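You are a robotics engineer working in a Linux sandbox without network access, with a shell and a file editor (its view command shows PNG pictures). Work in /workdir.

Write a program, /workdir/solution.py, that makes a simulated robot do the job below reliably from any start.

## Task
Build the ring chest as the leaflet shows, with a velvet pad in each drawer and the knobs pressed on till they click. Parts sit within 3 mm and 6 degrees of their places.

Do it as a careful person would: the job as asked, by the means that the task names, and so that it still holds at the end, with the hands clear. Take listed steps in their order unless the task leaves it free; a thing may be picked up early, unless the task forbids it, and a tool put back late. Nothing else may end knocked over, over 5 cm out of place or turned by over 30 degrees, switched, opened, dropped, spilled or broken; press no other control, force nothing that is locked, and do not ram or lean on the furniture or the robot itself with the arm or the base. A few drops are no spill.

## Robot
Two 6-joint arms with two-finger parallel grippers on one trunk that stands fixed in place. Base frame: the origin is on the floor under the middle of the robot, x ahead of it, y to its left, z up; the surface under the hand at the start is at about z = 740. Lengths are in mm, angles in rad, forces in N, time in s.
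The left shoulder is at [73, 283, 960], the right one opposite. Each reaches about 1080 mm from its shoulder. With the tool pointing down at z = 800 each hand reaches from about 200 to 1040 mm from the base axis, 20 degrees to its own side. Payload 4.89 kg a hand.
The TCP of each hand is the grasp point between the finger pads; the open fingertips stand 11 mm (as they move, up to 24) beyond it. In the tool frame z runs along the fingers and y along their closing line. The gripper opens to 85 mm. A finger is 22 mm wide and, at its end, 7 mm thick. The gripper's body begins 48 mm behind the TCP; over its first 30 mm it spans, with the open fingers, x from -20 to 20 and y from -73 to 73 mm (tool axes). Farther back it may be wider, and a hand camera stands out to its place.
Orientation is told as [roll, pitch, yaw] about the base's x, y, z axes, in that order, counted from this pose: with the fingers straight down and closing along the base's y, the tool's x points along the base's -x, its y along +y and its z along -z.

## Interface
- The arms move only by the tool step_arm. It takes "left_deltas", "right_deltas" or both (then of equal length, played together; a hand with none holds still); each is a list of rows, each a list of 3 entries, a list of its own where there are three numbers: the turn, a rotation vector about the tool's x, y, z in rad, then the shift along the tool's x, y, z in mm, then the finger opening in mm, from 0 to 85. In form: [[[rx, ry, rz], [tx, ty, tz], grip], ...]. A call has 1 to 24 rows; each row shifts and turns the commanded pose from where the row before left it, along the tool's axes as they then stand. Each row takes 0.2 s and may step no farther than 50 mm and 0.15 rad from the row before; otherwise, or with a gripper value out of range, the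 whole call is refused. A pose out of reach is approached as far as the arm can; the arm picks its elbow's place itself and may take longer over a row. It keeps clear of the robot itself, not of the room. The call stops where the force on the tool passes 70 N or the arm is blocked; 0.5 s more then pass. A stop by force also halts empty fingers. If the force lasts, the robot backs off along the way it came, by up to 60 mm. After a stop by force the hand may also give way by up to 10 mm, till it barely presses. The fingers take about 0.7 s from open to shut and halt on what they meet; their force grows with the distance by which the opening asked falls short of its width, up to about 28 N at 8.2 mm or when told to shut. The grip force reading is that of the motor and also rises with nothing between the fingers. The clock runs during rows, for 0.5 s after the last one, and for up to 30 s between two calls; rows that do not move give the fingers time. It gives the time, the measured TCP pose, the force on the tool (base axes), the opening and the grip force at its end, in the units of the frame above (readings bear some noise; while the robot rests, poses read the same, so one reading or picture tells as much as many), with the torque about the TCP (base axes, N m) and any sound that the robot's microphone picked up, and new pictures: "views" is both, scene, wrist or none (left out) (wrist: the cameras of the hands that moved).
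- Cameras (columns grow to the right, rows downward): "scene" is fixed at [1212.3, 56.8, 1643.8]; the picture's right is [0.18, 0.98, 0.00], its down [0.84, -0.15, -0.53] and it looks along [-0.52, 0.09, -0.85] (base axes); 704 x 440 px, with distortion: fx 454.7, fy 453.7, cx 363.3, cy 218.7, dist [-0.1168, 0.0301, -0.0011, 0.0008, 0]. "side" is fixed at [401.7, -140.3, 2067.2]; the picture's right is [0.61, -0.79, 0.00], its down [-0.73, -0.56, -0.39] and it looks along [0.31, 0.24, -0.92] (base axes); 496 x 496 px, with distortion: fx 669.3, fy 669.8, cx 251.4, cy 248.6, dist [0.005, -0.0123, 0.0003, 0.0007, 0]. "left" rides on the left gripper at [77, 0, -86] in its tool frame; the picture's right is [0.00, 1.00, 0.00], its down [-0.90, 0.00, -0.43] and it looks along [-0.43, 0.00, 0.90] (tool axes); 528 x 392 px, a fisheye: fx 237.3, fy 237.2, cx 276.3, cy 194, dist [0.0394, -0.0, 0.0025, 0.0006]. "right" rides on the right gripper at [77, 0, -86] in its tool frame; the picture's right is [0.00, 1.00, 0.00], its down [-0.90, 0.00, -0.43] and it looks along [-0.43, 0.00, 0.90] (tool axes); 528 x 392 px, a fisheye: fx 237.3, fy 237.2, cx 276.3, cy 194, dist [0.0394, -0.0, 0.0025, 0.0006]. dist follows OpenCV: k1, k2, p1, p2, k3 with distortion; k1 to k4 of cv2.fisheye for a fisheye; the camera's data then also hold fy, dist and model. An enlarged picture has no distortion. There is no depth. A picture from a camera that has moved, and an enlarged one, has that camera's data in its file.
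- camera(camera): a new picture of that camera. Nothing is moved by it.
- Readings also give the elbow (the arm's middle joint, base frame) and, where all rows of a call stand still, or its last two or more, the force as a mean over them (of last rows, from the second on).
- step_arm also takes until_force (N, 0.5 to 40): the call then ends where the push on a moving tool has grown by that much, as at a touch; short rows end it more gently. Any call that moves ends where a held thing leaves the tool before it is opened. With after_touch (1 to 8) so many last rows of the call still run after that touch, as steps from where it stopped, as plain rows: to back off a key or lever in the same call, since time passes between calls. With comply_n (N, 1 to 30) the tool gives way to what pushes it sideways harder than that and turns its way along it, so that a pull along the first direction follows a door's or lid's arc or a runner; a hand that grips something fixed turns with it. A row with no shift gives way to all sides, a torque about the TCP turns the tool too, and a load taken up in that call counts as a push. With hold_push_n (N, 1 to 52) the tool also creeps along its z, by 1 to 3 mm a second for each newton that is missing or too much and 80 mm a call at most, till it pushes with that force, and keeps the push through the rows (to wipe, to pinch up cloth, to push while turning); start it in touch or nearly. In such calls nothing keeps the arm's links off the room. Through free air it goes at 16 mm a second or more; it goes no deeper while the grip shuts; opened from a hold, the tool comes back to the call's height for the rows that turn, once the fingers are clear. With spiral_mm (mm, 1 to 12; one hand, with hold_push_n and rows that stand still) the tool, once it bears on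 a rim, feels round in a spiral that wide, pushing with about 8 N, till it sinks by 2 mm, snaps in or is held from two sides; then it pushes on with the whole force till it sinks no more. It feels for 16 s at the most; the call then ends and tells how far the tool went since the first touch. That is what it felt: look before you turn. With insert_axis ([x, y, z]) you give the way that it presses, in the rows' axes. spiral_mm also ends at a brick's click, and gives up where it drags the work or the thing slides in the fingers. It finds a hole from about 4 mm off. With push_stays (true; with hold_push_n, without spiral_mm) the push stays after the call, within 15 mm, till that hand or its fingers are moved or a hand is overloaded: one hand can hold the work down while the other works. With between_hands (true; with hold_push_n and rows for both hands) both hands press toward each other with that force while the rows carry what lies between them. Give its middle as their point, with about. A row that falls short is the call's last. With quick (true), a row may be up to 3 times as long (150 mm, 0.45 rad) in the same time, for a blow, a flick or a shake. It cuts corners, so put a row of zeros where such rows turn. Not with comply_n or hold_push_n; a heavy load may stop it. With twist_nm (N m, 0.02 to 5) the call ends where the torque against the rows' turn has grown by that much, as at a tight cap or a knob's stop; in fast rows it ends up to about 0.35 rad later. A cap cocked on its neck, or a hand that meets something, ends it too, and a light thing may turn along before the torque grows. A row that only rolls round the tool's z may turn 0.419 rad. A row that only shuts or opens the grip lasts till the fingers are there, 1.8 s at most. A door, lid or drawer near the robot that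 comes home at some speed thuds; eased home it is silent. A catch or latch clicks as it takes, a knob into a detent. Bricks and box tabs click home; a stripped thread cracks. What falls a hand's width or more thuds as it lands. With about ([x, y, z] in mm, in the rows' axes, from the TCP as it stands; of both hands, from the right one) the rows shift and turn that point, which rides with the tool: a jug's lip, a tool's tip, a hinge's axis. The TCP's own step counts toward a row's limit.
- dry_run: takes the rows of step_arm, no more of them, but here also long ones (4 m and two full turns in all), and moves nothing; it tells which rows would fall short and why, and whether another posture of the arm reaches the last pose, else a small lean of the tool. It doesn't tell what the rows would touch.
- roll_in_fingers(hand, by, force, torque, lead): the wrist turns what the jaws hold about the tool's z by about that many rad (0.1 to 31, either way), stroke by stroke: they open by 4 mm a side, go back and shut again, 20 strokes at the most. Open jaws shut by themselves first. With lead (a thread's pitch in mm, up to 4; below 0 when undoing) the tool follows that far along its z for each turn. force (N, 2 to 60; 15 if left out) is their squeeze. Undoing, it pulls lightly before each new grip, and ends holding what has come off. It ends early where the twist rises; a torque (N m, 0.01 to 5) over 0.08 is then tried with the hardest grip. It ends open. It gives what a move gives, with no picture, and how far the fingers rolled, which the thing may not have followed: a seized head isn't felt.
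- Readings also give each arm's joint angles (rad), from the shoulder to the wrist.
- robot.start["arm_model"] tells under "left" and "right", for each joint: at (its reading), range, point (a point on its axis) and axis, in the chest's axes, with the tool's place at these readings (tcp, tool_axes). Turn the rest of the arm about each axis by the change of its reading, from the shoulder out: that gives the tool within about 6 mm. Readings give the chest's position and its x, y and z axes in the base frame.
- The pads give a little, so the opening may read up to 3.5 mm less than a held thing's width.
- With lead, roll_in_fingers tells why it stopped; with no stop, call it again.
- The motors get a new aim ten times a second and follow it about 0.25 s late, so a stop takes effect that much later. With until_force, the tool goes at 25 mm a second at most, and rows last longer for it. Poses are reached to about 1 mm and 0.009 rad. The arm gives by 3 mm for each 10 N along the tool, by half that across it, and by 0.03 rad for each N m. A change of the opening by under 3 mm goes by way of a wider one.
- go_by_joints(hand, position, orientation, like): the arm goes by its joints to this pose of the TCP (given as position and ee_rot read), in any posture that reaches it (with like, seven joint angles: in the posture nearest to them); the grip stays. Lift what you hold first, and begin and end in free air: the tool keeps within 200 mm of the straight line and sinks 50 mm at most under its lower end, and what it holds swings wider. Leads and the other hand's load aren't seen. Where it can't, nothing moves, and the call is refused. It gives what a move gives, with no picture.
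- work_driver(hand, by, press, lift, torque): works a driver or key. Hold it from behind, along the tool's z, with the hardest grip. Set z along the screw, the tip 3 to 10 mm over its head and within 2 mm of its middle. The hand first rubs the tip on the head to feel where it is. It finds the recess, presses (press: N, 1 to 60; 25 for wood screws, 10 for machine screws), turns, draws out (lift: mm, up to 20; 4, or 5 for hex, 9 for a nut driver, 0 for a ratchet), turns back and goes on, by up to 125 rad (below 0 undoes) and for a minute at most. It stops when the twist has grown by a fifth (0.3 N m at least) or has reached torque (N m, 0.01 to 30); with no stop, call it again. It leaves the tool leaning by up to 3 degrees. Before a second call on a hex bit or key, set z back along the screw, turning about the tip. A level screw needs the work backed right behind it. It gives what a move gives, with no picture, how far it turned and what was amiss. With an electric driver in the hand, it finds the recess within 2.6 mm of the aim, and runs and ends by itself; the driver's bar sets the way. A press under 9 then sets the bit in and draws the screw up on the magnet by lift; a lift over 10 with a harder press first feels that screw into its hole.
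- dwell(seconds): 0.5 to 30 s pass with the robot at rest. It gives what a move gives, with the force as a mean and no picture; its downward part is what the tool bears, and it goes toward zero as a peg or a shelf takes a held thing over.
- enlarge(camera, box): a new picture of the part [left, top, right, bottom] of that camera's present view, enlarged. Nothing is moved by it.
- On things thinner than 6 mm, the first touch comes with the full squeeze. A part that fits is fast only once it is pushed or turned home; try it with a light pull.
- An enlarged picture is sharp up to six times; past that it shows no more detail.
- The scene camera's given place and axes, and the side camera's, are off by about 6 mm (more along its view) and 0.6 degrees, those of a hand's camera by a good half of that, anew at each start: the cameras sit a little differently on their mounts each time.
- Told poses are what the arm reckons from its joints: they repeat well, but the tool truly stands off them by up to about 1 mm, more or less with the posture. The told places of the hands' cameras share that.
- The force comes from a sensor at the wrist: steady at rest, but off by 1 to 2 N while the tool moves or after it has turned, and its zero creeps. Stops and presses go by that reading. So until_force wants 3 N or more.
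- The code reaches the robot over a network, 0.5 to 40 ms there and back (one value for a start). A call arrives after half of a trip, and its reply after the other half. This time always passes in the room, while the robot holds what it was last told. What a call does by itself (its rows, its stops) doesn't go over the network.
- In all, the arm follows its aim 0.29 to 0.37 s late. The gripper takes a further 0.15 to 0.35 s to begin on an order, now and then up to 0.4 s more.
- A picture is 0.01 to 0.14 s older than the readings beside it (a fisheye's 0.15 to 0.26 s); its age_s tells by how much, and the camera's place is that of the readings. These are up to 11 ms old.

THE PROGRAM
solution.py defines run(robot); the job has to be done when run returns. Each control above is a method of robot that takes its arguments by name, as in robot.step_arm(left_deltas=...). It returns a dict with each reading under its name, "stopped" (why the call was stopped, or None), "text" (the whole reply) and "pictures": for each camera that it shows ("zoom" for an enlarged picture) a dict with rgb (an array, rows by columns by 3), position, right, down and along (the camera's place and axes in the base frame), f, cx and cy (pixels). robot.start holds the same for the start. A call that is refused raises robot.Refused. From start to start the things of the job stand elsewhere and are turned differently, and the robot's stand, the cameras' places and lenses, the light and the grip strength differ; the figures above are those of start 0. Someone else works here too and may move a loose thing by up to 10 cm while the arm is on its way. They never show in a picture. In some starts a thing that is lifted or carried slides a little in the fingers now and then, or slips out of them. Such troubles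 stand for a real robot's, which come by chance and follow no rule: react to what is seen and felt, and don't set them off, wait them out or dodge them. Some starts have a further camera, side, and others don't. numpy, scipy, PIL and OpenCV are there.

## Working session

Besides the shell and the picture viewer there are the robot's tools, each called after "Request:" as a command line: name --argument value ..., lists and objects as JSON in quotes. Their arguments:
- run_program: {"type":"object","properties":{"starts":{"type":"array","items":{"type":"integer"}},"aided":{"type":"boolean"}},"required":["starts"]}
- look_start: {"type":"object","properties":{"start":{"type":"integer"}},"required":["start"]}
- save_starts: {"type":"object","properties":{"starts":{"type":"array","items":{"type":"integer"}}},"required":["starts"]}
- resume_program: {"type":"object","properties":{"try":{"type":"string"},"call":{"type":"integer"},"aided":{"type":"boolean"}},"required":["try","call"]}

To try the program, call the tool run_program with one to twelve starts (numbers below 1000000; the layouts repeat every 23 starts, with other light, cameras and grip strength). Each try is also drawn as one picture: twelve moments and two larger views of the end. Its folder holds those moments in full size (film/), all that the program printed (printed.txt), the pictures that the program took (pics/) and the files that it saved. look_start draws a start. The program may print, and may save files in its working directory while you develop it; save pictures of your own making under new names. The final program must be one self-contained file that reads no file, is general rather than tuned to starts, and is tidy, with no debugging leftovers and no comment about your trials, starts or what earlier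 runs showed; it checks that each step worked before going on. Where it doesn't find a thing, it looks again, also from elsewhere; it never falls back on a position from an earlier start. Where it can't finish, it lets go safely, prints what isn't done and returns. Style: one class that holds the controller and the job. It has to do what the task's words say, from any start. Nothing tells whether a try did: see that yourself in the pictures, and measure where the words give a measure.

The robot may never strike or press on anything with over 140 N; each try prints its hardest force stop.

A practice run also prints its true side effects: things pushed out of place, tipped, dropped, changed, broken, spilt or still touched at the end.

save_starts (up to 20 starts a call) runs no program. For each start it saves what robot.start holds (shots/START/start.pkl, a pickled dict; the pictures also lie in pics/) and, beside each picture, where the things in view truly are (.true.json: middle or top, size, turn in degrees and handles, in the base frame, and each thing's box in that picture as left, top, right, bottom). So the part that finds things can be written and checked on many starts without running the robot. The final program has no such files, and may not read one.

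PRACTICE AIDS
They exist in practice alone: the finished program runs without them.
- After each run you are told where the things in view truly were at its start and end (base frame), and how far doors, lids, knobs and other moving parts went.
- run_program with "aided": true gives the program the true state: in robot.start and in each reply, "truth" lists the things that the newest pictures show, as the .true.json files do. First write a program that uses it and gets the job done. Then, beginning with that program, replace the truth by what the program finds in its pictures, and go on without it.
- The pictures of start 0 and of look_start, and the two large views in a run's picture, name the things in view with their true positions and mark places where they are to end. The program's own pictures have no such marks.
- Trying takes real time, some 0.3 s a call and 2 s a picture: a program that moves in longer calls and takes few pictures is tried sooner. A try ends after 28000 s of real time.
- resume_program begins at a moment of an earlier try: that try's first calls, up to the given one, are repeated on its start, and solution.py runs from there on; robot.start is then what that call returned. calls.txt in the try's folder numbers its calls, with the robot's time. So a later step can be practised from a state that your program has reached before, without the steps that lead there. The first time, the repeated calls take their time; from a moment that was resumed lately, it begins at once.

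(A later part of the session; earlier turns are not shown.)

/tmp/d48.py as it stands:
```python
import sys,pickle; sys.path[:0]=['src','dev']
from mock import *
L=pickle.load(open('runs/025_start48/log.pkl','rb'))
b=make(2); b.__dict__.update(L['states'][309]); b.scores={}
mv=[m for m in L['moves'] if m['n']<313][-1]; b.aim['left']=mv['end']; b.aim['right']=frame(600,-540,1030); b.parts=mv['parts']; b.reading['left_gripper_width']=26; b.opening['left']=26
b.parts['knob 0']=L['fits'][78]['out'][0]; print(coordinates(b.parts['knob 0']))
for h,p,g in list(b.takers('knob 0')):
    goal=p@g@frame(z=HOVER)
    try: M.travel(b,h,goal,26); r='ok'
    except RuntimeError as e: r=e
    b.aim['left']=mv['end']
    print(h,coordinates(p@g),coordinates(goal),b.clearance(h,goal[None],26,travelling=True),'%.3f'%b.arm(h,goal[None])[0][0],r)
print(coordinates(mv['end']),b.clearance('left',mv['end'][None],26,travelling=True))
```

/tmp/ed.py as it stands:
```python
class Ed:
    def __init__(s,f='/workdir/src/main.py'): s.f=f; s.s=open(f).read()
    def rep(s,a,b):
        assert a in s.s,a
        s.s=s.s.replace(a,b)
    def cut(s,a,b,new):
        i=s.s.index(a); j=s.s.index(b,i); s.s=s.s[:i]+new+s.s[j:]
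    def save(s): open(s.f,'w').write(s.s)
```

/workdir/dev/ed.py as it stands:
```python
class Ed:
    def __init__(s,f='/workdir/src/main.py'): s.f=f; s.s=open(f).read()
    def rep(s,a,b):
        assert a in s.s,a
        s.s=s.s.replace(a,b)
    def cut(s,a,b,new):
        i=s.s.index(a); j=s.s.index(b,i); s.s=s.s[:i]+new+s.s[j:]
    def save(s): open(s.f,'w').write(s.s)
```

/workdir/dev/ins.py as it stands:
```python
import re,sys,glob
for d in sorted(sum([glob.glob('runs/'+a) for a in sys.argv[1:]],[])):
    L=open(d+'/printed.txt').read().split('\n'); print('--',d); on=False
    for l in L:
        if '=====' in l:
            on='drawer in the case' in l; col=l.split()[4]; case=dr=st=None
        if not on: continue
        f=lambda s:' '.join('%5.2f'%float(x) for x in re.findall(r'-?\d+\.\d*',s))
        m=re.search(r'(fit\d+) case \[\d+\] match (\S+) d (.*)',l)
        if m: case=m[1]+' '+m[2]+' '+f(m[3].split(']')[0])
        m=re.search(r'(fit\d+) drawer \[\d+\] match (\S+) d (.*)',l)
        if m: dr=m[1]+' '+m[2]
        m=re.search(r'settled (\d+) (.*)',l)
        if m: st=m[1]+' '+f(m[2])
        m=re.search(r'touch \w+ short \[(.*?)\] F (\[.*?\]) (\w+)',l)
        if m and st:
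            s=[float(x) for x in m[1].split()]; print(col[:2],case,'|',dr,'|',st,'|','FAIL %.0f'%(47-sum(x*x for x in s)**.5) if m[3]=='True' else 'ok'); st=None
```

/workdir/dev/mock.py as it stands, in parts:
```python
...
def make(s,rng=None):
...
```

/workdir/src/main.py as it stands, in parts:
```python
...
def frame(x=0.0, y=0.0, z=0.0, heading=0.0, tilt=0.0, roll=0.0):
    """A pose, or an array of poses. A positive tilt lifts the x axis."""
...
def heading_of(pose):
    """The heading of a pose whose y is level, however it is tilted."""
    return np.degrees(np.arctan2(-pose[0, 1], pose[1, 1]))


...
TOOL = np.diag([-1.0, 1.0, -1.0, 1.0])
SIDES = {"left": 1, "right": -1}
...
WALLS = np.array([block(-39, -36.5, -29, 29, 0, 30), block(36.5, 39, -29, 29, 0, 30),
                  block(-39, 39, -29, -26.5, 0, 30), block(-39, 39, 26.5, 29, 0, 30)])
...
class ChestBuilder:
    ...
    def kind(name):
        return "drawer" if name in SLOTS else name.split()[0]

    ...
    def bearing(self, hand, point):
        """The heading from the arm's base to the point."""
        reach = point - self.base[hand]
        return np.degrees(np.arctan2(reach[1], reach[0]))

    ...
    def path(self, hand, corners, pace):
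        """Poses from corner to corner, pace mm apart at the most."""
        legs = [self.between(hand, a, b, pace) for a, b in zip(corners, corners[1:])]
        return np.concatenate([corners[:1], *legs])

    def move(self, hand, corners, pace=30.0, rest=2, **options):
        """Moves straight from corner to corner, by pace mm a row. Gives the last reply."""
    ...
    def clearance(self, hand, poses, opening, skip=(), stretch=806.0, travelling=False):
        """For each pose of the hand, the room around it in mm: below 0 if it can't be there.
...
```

View /workdir/v/a.png

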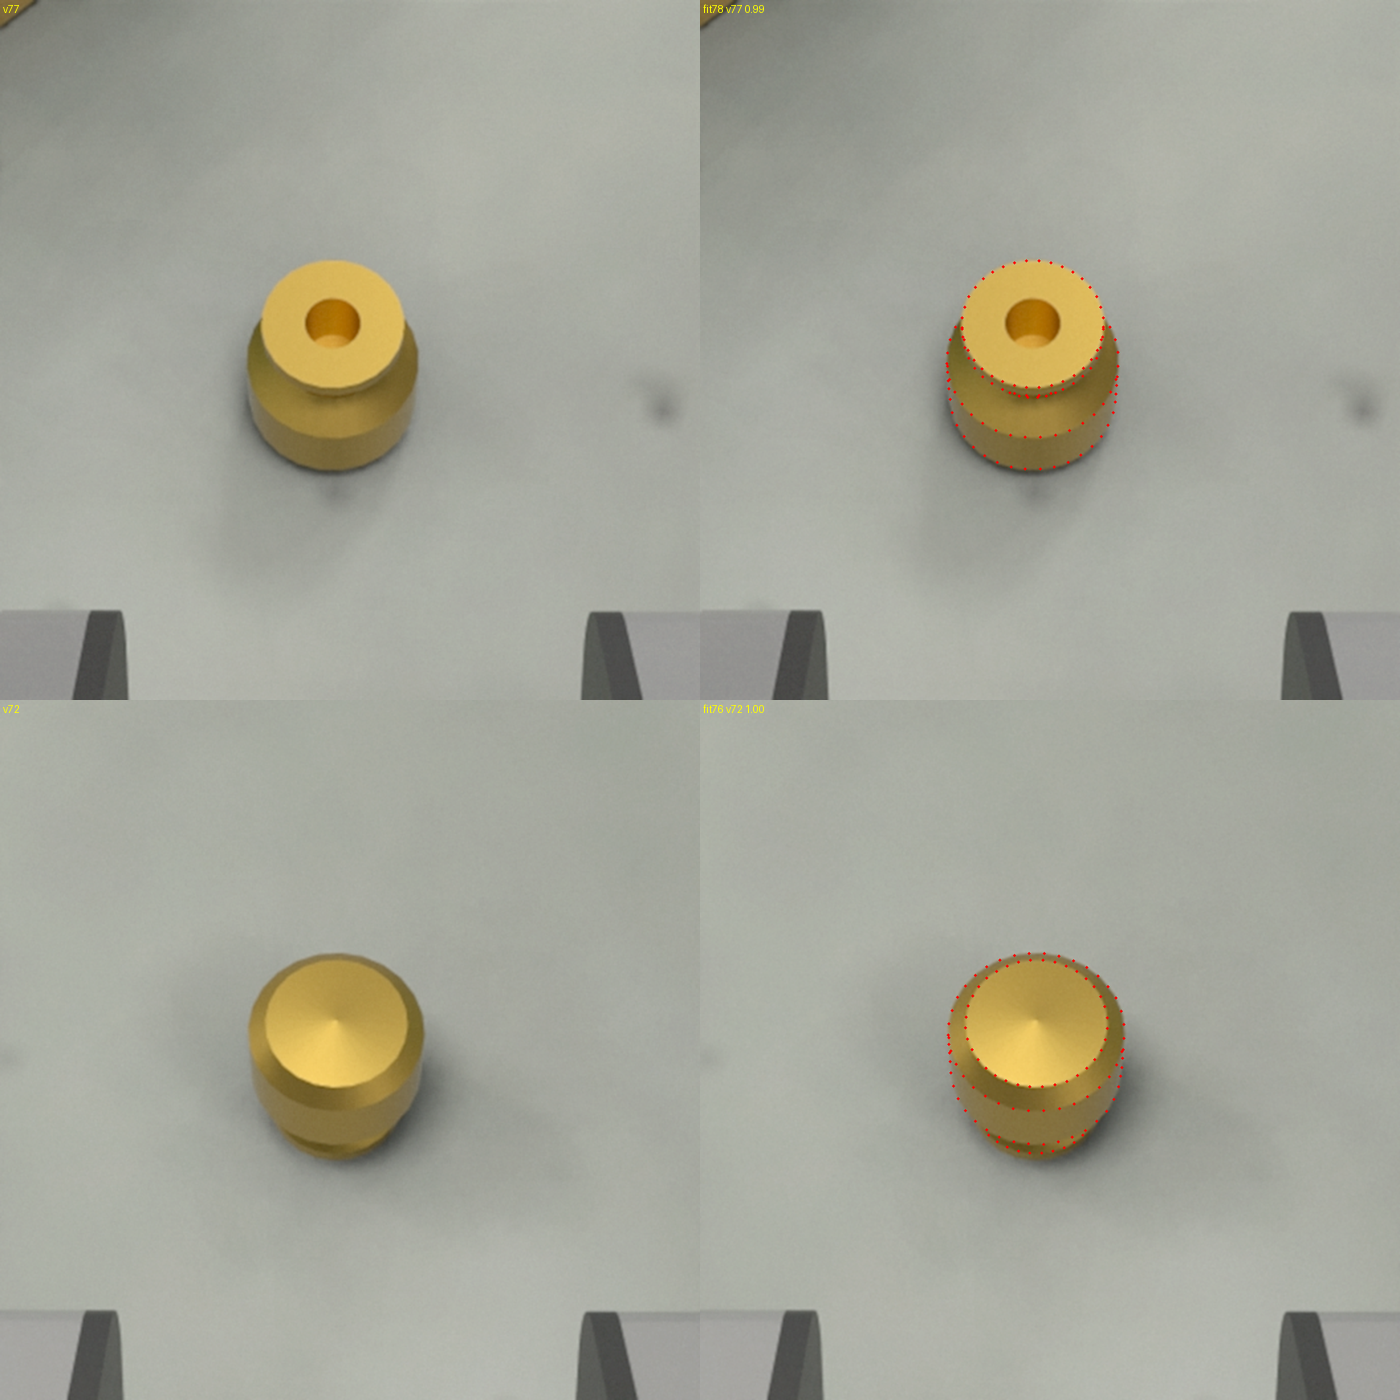

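```bash
cd /workdir && cat > /tmp/d44.py <<'E'
import sys,pickle; sys.path[:0]=['src','dev']
from mock import *
for s in range(23):
  b=make(s); o=f'{s} '
  for hand in SIDES:
    names = sorted((name for name in b.parts if b.kind(name) in ("pad", "drawer")),key=lambda name: norm(b.parts[name][:3, 3] - b.base[hand]) + 200 * (name == "cream"))
    o+=' | '+hand[0]
    for name in names[:3]:
        middle = b.parts[name][:3, 3] + [0, 0, 12]
        heading = b.bearing(hand, middle) + np.array([-70, 0, 70, 0])
        stands = frame(*middle, heading, np.array([10, 32, 10, -12])) @ frame(0, 0, 90)
        o+=f' {name[0]}{b.clearance(hand,stands,85)}'
  print(o)
E
python3 /tmp/d44.py; grep -B6 -A3 "lid wasn" runs/025_start42/printed.txt runs/025_start51/printed.txt | cut -c20-330
```

```text
0  | l p[20. 20. 20. 20.] g[20. 20. 20. 20.] p[20. 20. 20. 20.] | r p[20. 20. 20. 20.] p[20. 20. 20. -1.] p[-1. 20. -1. -1.]
1  | l p[20. 20. 20. 20.] p[20. 20. 20. 20.] g[20. 20. 19. -1.] | r p[20. 20. 20. 20.] p[20. 20. 20. -1.] p[20. 20. 20. -1.]
2  | l g[20. 20. 20. 20.] p[20. 20. 20. 20.] p[20. 20. 20. -1.] | r p[20. 20. 20. 20.] p[20. 20. 20. -1.] p[20. 20. 20. -1.]
3  | l g[20. 20. 20. 20.] p[20. 20. 20. 20.] p[20. 20. 20. 20.] | r p[20. 20. 20. 20.] p[20. 20. 20. -1.] p[-1. 20. -1. -1.]
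4  | l p[20. 20. 20. 20.] p[20. 20. 20. 20.] p[20. 20. 20. -1.] | r p[20. 20. 20. 20.] p[20. 20. 20. 20.] p[20. 20. 20. -1.]
5  | l p[20. 20. 20. 20.] g[20. 20. 20. 20.] p[20. 20. 20. -1.] | r g[20. 20. 20. 20.] p[20. 20. 20. 20.] p[20. 20. 20. -1.]
6  | l p[20. 20. 20. 20.] p[20. 20. 20. 20.] g[20. 20. 20. -1.] | r p[20. 20. 20. 20.] p[20. 20. 20. 20.] p[20. 20. 20. -1.]
7  | l p[20. 20. 20. 20.] p[20. 20. 20. 20.] c[20. 20. 20. 20.] | r p[20. 20. 20. -1.] p[20. 20. 20. -1.] p[-1. 20. -1. -1.]
8  | l p[20. 20. 20. 20.] g[20. 20. 20. 20.] p[20. 20. 20. -1.] | r p[20. 20. 20. 20.] p[20. 20. 20. 20.] p[-1. 20. -1. -1.]
9  | l g[20. 20. 20. 20.] p[20. 20. 20. 20.] p[20. 20. 20. -1.] | r p[20. 20. 20. 20.] p[20. 20. 20. 20.] p[20. 20. 20. 20.]
10  | l g[20. 20. 20. 20.] p[20. 20. 20. -1.] p[20. 20. 20. -1.] | r p[20. 20. 20. 20.] g[20. 20. 20. 20.] p[ 20. -12.  20.  -1.]
11  | l p[20. 20. 20. 20.] g[20. 20. 20. 20.] p[20. 20. 20. -1.] | r p[20. 20. 20. 20.] p[20. 20. 20. -1.] p[-1. 20. -1. -1.]
12  | l g[20. 20. 20. 20.] p[20. 20. 20. 20.] p[20. 20. 20. -1.] | r p[20. 20. 20. 20.] p[20. 20. 20. 20.] p[20. 20. 20. -1.]
13  | l p[20. 20. 20. 20.] g[20. 20. 20. 20.] p[20. 20. 20. -1.] | r p[20. 20. 20. 20.] p[20. 20. 20. -1.] p[-1.  9. -1. -1.]
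14  | l g[20. 20. 20. 20.] p[20. 20. 20. 20.] c[20. 20. 20. 20.] | r p[20. 20. 20. 20.] p[20. 20. 20. -1.] p[-1. 20. -1. -1.]
15  | l p[20. 20. 20. 20.] p[20. 20. 20. 18.] p[20. 20. 20. -1.] | r p[20. 20. 20. 20.] p[20. 20. 20. 20.] p[20. 20. 20. 20.]
16  | l p[20. 20. 20. 20.] g[20. 20. 20. 20.] p[20. 20. 20. 20.] | r p[20. 20. 20. 20.] p[20. 20. 20. 20.] p[20. 20. 20. -1.]
17  | l p[20. 20. 20. 20.] p[20. 20. 20. 19.] g[20. 20. 20. -1.] | r p[20. 20. 20. 20.] p[20. 20. 20. 20.] p[20. 20. 20. -1.]
18  | l p[20. 20. 20. 20.] p[20. 20. 20. 20.] p[20. 20. 20. 20.] | r p[20. 20. 20. 20.] p[20. 20. 20. -1.] p[20. 20. 20. -1.]
19  | l p[20. 20. 12. 13.] p[20. 20. 20. 20.] g[20. -2. 20. -1.] | r p[20. 20. 20. 20.] p[20. 20. 20. -1.] p[-1. 20. -1. -1.]
20  | l p[20. 20. 20. 20.] g[20. 20. 20. 20.] c[20. 20. 20. 20.] | r p[20. 20. 20. 20.] p[20. 20. 20. 20.] p[20. -5. 20. -1.]
21  | l p[20. 20. 20. 20.] g[20. 20. 20. 20.] p[20. 20. 20. -1.] | r p[20. 20. 20. -1.] p[20. 20. 20. -1.] p[20. 20. 20. -1.]
22  | l g[20. 20. 20. 20.] p[20. 20. 20. 20.] p[20. 20. 20. 20.] | r p[20. 20. 20. 20.] p[20. 20. 20. 20.] p[20. 20. 20. -1.]
inted.txt-#80 t=182.5   fit18 case [25] match 0.99 d [-0.33  0.19 -0.01] [0.02 0.05 0.12]
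inted.txt-#80 t=182.5 pick left green [769.8  371.98 765.49   3.27  25.    -0.  ]
inted.txt-#83 t=187.6   fit19 green [26] match 0.90 d [0.53 1.01 0.15] [-0.   -0.    0.16]
inted.txt-#85 t=191.6    touch left short [-0.58  0.08 -0.14] F [-0.2, 0.4, 0.4] False 
inted.txt-#87 t=194.8     lifted, width 58.0 True
inted.txt-#93 t=213.3    touch right short [ 0.11  0.24 -0.1 ] F [0.2, -0.1, 0.6] False [0.8, -0.1, 0.9]
inted.txt:Trouble: the lid wasn't felt under the fingers
inted.txt-#96 t=222.7    touch right short [ 0.24 -0.03  0.77] F [0.3, 0.6, -0.7] False 
inted.txt-#98 t=229.5 put left [797.33 374.57 740.57   3.43   0.    -0.  ]
inted.txt-#101 t=239.6    touch left short [ 0.17 -0.54  0.61] F [-0.2, 0.5, 2.9] False 

inted.txt-#80 t=196.4   fit18 case [25] match 1.00 d [0.36 0.91 0.16] [ 0.05 -0.14  0.06]
inted.txt-#80 t=196.4 pick left green [647.02  76.15 764.43   6.43  25.    -0.  ]
inted.txt-#83 t=201.5   fit19 green [26] match 0.89 d [1.77 1.55 0.23] [-0.   -0.   -0.26]
inted.txt-#85 t=205.1    touch left short [ 0.67  0.1  -0.53] F [0.2, -0.4, 0.6] False 
inted.txt-#87 t=208.2     lifted, width 58.0 True
inted.txt-#92 t=224.4    touch right short [ 0.38  0.13 -0.25] F [0.8, -0.3, 1.5] False [1.6, -1.4, 0.1]
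inted.txt:Trouble: the lid wasn't felt under the fingers
inted.txt-#96 t=236.6 put left [675.53  80.92 741.     6.16   0.    -0.  ]
inted.txt-#99 t=246.3    touch left short [-0.11 -0.18  0.5 ] F [-0.1, -0.2, 0.3] False 
inted.txt-#112 t=269.5 survey [27, 30] case(816,37,-59) green(673,80,6) cream(685,282,-28) pink(885,301,-5) pad0(908,-325,17) pad1(992,53,-77) knob0(851,-225,-0) knob1(906,-209,0) knob2(965,-385,-0) min 0.76 {'green'}
```

```bash
cd /workdir && grep -h -A1 "touch right" runs/025_start4[0235]/printed.txt | grep -v "^--" | cut -c1-250 | head -30; python3 dev/ins.py '025*' | cut -c1-200 | tail -50
```

```text
#70 t=151.4    touch right short [0.29 0.17 0.1 ] F [0.1, 0.0, -0.4] False 
#72 t=154.3     lifted, width 72.8 True
#75 t=164.9    touch right short [-0.49 -0.07  1.68] F [0.5, -0.6, 0.8] True 
#80 t=176.4   fit18 case [25] match 0.97 d [-1.16 -1.27 -0.35] [-0.08 -0.01 -1.59]
#92 t=205.2    touch right short [ 0.05 -0.3   1.72] F [0.3, 0.3, 3.2] False [-0.7, 0.2, -3.1]
#94 t=208.8   fit20 drawer [27] match 0.74 d [-0.5   0.69 -0.34] [-0.   -0.05 -0.13]
#166 t=381.9    touch right short [-0.03  0.08  2.26] F [0.0, 0.2, 0.5] True [0.2, -0.1, -1.0]
#168 t=385.5   fit36 drawer [44] match 0.81 d [0.26 0.68 0.09] [ 0.18  0.15 -0.34]
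#200 t=464.3    touch right short [ 0.14  0.6  -0.48] F [-0.1, -0.4, 0.2] False 
#202 t=467.2     lifted, width 60.0 True
#205 t=477.3    touch right short [-0.62  0.43  0.66] F [0.0, 0.1, 0.9] False 
#209 t=486.1 pick left pad 0 [ 820.59 -181.3   775.29    7.85   24.      0.  ]
#254 t=590.0    touch right short [0.7  0.27 1.69] F [-0.6, 0.5, 1.3] True [-0.1, -0.1, -1.0]
#256 t=593.7   fit55 drawer [62] match 0.88 d [-0.77  0.62 -2.32] [ 0.    3.85 -0.51]
#299 t=720.6    touch right short [ 0.46 -0.32  1.67] F [0.7, 0.0, 1.2] True [0.1, 3.0, -5.3]
#301 t=724.2   fit74 case [71] match 0.71 d [-0.24  0.49 -0.72] [ 0.   -0.    0.12]
#341 t=834.6    touch right short [ 0.11 -0.38  1.93] F [0.4, 0.4, 1.4] True [-0.1, 2.6, -5.8]
#343 t=838.3   fit94 case [81] match 0.74 d [-0.54  0.36 -0.46] [ 0.   -0.   -0.06]
#383 t=951.7    touch right short [ 0.73 -0.78  1.72] F [0.3, 0.3, 1.4] True [-0.6, 3.0, -5.4]
#385 t=955.4   fit114 case [91] match 0.69 d [-0.49  0.76 -0.22] [ 0.    0.   -0.09]
#93 t=213.3    touch right short [ 0.11  0.24 -0.1 ] F [0.2, -0.1, 0.6] False [0.8, -0.1, 0.9]
Trouble: the lid wasn't felt under the fingers
#96 t=222.7    touch right short [ 0.24 -0.03  0.77] F [0.3, 0.6, -0.7] False 
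#98 t=229.5 put left [797.33 374.57 740.57   3.43   0.    -0.  ]
#140 t=321.5    touch right short [-0.36  0.14  0.61] F [-0.3, -0.5, 0.6] False [0.7, 0.4, 1.2]
#142 t=325.2   fit24 drawer [34] match 0.76 d [ 1.12 -0.04  0.57] [ 0.14 -0.33 -0.1 ]
#213 t=496.3    touch right short [0.15 0.31 0.35] F [0.4, 0.2, -0.6] False [1.0, 0.5, 0.7]
#215 t=500.0   fit40 drawer [51] match 0.80 d [-0.4   0.03  0.04] [ 0.16 -0.08 -0.01]
#284 t=669.4    touch right short [-0.01 -0.47  0.44] F [0.1, 0.6, 0.6] False [0.2, -0.1, 0.4]
#286 t=673.1   fit58 drawer [68] match 0.79 d [-0.17 -0.02  0.16] [ 0.11 -0.03 -0.08]
-- runs/025_start39
gr fit21 0.98 -0.09  0.39  0.31 | fit22 0.77 | 2 -0.06 -0.28 -0.06 -0.04  0.02 -0.13 | ok
cr fit37 0.95  0.15  0.12 -0.03 | fit38 0.81 | 4 -0.07  0.10  0.17 -0.09  0.11  0.29 | ok
pi fit56 0.89  0.12  0.15  0.02 | fit57 0.79 | 3  0.28  0.09 -0.05 -0.03  0.19 -0.09 | ok
-- runs/025_start40
gr fit21 1.00 -0.37 -0.44 -0.39 | fit22 0.73 | 4 -0.00 -0.06 -0.24  0.28  0.04  0.02 | ok
cr fit37 1.00  0.50 -0.26 -0.46 | fit38 0.78 | 2 -0.33  0.04 -0.01 -0.02  0.01  0.11 | ok
pi fit56 0.97  0.60 -0.57 -0.43 | fit57 0.89 | 3  0.13  0.13  0.01 -0.22 -0.19  0.05 | ok
-- runs/025_start41
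-- runs/025_start42
gr fit25 1.00  0.04 -0.17 -0.15 | fit26 0.78 | 3  0.03  0.28  0.28 -0.02 -0.01 -0.00 | ok
cr fit41 1.00  0.47 -0.35 -0.28 | fit42 0.81 | 1 -0.18 -0.08  0.06  0.08 -0.18 -0.15 | ok
pi fit59 0.97  0.05  0.15 -0.26 | fit60 0.79 | 3 -0.29  0.36 -0.19  0.15 -0.01  0.04 | ok
-- runs/025_start43
gr fit21 0.96 -0.30 -0.46 -0.14 | fit22 0.73 | 3  0.55 -0.19 -0.33 -0.08  0.03  0.11 | ok
cr fit37 0.91  0.84 -0.46 -0.19 | fit38 0.74 | 4  0.30  0.18 -0.12 -0.05 -0.18 -0.07 | ok
pi fit55 0.95  0.49 -0.33  0.00 | fit56 0.82 | 4  0.07  0.03  0.26  0.07 -0.01 -0.14 | FAIL 3
pi fit58 0.92  0.63  0.12 -0.17 | fit59 0.79 | 1  0.55 -0.19  0.05  0.03 -0.08 -0.20 | ok
-- runs/025_start44
-- runs/025_start45
gr fit21 1.00 -0.27 -0.01  0.15 | fit22 0.77 | 3  0.47  0.30  0.02 -0.05 -0.07 -0.06 | ok
cr fit37 1.00  0.15  0.51  0.00 | fit38 0.82 | 2 -0.54 -0.10 -0.16  0.13  0.01 -0.21 | ok
pi fit56 0.95  0.07  0.28  0.34 | fit57 0.79 | 4 -0.28  0.12 -0.01 -0.05  0.38  0.08 | ok
-- runs/025_start46
gr fit24 1.00 -1.01  0.18 -0.23 | fit25 0.76 | 2 -0.05 -0.13  0.07  0.18  0.12 -0.00 | ok
cr fit40 1.00  0.24  0.13 -0.55 | fit41 0.80 | 3 -0.34  0.06 -0.06  0.20  0.11  0.23 | ok
pi fit60 0.94  0.18  0.42 -0.52 | fit61 0.80 | 1  0.04 -0.08  0.18 -0.08 -0.10  0.17 | ok
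-- runs/025_start47
gr fit21 1.00 -0.01 -0.06 -0.08 | fit22 0.75 | 6  0.16 -0.11 -0.13 -0.18  0.02 -0.06 | ok
cr fit37 1.00  0.66 -0.16 -0.40 | fit38 0.76 | 4  0.32 -0.05  0.21 -0.41 -0.05 -0.00 | ok
pi fit55 0.83 -0.33 -0.24 -0.13 | fit56 0.77 | 2  0.19  0.10  0.27 -0.14  0.08  0.16 | ok
-- runs/025_start48
gr fit21 1.00 -0.12 -0.34 -0.09 | fit22 0.74 | 4  0.19  0.03  0.18 -0.20 -0.03 -0.37 | FAIL 5
gr fit24 1.00  2.18  0.22 -0.04 | fit25 0.72 | 3 -0.67 -0.08 -0.16  0.11  0.18 -0.05 | ok
cr fit40 1.00  0.31 -0.27 -0.15 | fit41 0.78 | 4  0.24 -0.27  0.07 -0.06 -0.08 -0.27 | ok
pi fit59 0.90  0.23 -0.37  0.13 | fit60 0.77 | 1 -0.06  0.25  0.13  0.17 -0.13 -0.01 | ok
-- runs/025_start49
gr fit21 1.00 -0.79 -0.24 -0.05 | fit22 0.79 | 2  0.64  0.01 -0.10 -0.01 -0.12  0.04 | ok
cr fit37 1.00 -0.84  0.48 -0.02 | fit38 0.80 | 1 -0.24 -0.33  0.09 -0.07  0.06 -0.08 | ok
pi fit56 0.98 -0.23  0.02 -0.21 | fit57 0.79 | 3 -0.02 -0.18  0.08 -0.01 -0.09  0.07 | ok
-- runs/025_start51
gr fit24 1.00 -0.38 -0.13  0.18 | fit25 0.75 | 2 -0.12  0.00  0.12 -0.34 -0.13  0.02 | ok
cr fit41 1.00  0.13 -0.21  0.12 | fit42 0.80 | 3  0.25  0.05 -0.33  0.04 -0.10 -0.08 | ok
pi fit61 0.93 -0.03 -0.15  0.29 | fit62 0.78 | 3  0.18 -0.18  0.01  0.01 -0.22  0.04 | ok
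```

```bash
cd /workdir && cat > /tmp/e.py <<'E'
import sys; sys.path.insert(0,'dev')
from ed import Ed
e=Ed()
e.rep('''        self.mount, self.base, self.tint = {}, {}, {}
''','''        self.mount, self.base, self.gain, self.tint = {}, {}, {}, {}
''')
e.rep('''            self.mount[hand] = inv(self.pose(hand)) @ camera
''','''            self.mount[hand] = inv(self.pose(hand)) @ camera
            self.gain[hand] = 160 / np.percentile(picture["rgb"].mean(2), 75)
''')
e.rep('''cv2.GaussianBlur(picture["rgb"].astype(np.float32), (0, 0), 0.8)''','''cv2.GaussianBlur(np.float32(picture["rgb"] * self.gain[hand]), (0, 0), 0.8)''')
e.cut('''            names = sorted((name for name in self.parts if self.kind(name) in ("pad", "drawer")),''','''            views = []
            for stand in stands:''','''            name, stands = self.sample_part(hand)
''')
e.rep('''    def solve_mount(self''','''    def sample_part(self, hand):
        """A near part with plain edges, and four stands round it from which the hand can see it."""
        choices = []
        for name in self.parts:
            if self.kind(name) in ("pad", "drawer"):
                middle = self.parts[name][:3, 3] + [0, 0, 12]
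                stands = frame(*middle, self.bearing(hand, middle)) @ ORBIT
                clear = np.nonzero(self.clearance(hand, stands, 85) >= 15)[0][:4]
                cost = norm(middle - self.base[hand]) + 100 * clear.sum() + 200 * (name == "cream")
                if len(clear) == 4:
                    choices.append((cost, name, stands[clear]))
        if not choices:
            raise RuntimeError(f"the {hand} hand has no part to look at")
        return min(choices)[1:]

    def solve_mount(self''')
e.rep('''PUSH = frame(''','''ORBIT = frame(heading=[-70, 0, 70, 0, 0, -55, 55], tilt=[10, 32, 10, -12, 0, 28, 28]) @ frame(z=90)
PUSH = frame(''')
e.rep('''        self.move(hand, [frame(z=-2) @ pose], pace=3, until_force=4)
        down = -(pose @ TOOL)[2, :3]
        self.move(hand, [], rest=15, hold_push_n=force, push_stays=True, insert_axis=down.tolist())
        if abs(self.pose(hand)[2, 3] - pose[2, 3]) > 9:
''','''        if self.move(hand, [frame(z=-12) @ pose], pace=3, until_force=4)["stopped"]:
            down = -(pose @ TOOL)[2, :3]
            self.move(hand, [], rest=15, hold_push_n=force, push_stays=True, insert_axis=down.tolist())
        if abs(self.pose(hand)[2, 3] - pose[2, 3]) > 9:
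''')
e.rep("drawer @ WALLS)[1] < 0.5:","drawer @ WALLS)[1] < 0.3:")
e.rep('''            yield corners + [goal]
''','''            yield corners + [goal]
        if hand not in self.held:
            for height in (930, 1030):
                yield [frame(z=60) @ start, *(frame(*pose[:2, 3], height, heading_of(pose))
                                              for pose in (start, goal)), frame(z=60) @ goal, goal]
''')
e.save()
E
python3 /tmp/e.py; python3 /tmp/d48.py
```

```text
[756. -38. 756. 105.   0. 180.]
left [ 743.  -42.  763. -165.  -60.   -0.] [ 684.  -58.  798. -165.  -60.   -0.] [20.] 0.883 ok
left [749. -27. 763. 120. -60.  -0.] [719.  26. 798. 120. -60.  -0.] [20.] 0.902 ok
left [752. -25. 763. 105. -60.  -0.] [737.  33. 798. 105. -60.  -0.] [20.] 0.960 ok
left [ 744.  -45.  763. -150.  -60.   -0.] [ 692.  -76.  798. -150.  -60.   -0.] [20.] 0.974 ok
left [763. -27. 763.  60. -60.   0.] [793.  26. 798.  60. -60.   0.] [20.] 0.960 ok
right [744. -32. 763. 150. -60.  -0.] [692.  -1. 798. 150. -60.  -0.] [-28.] 0.946 there is no clear way for the right hand
right [743. -35. 763. 165. -60.  -0.] [684. -19. 798. 165. -60.  -0.] [-7.] 0.915 there is no clear way for the right hand
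[738.  25. 810. 105. -50.   0.] [20.]
```

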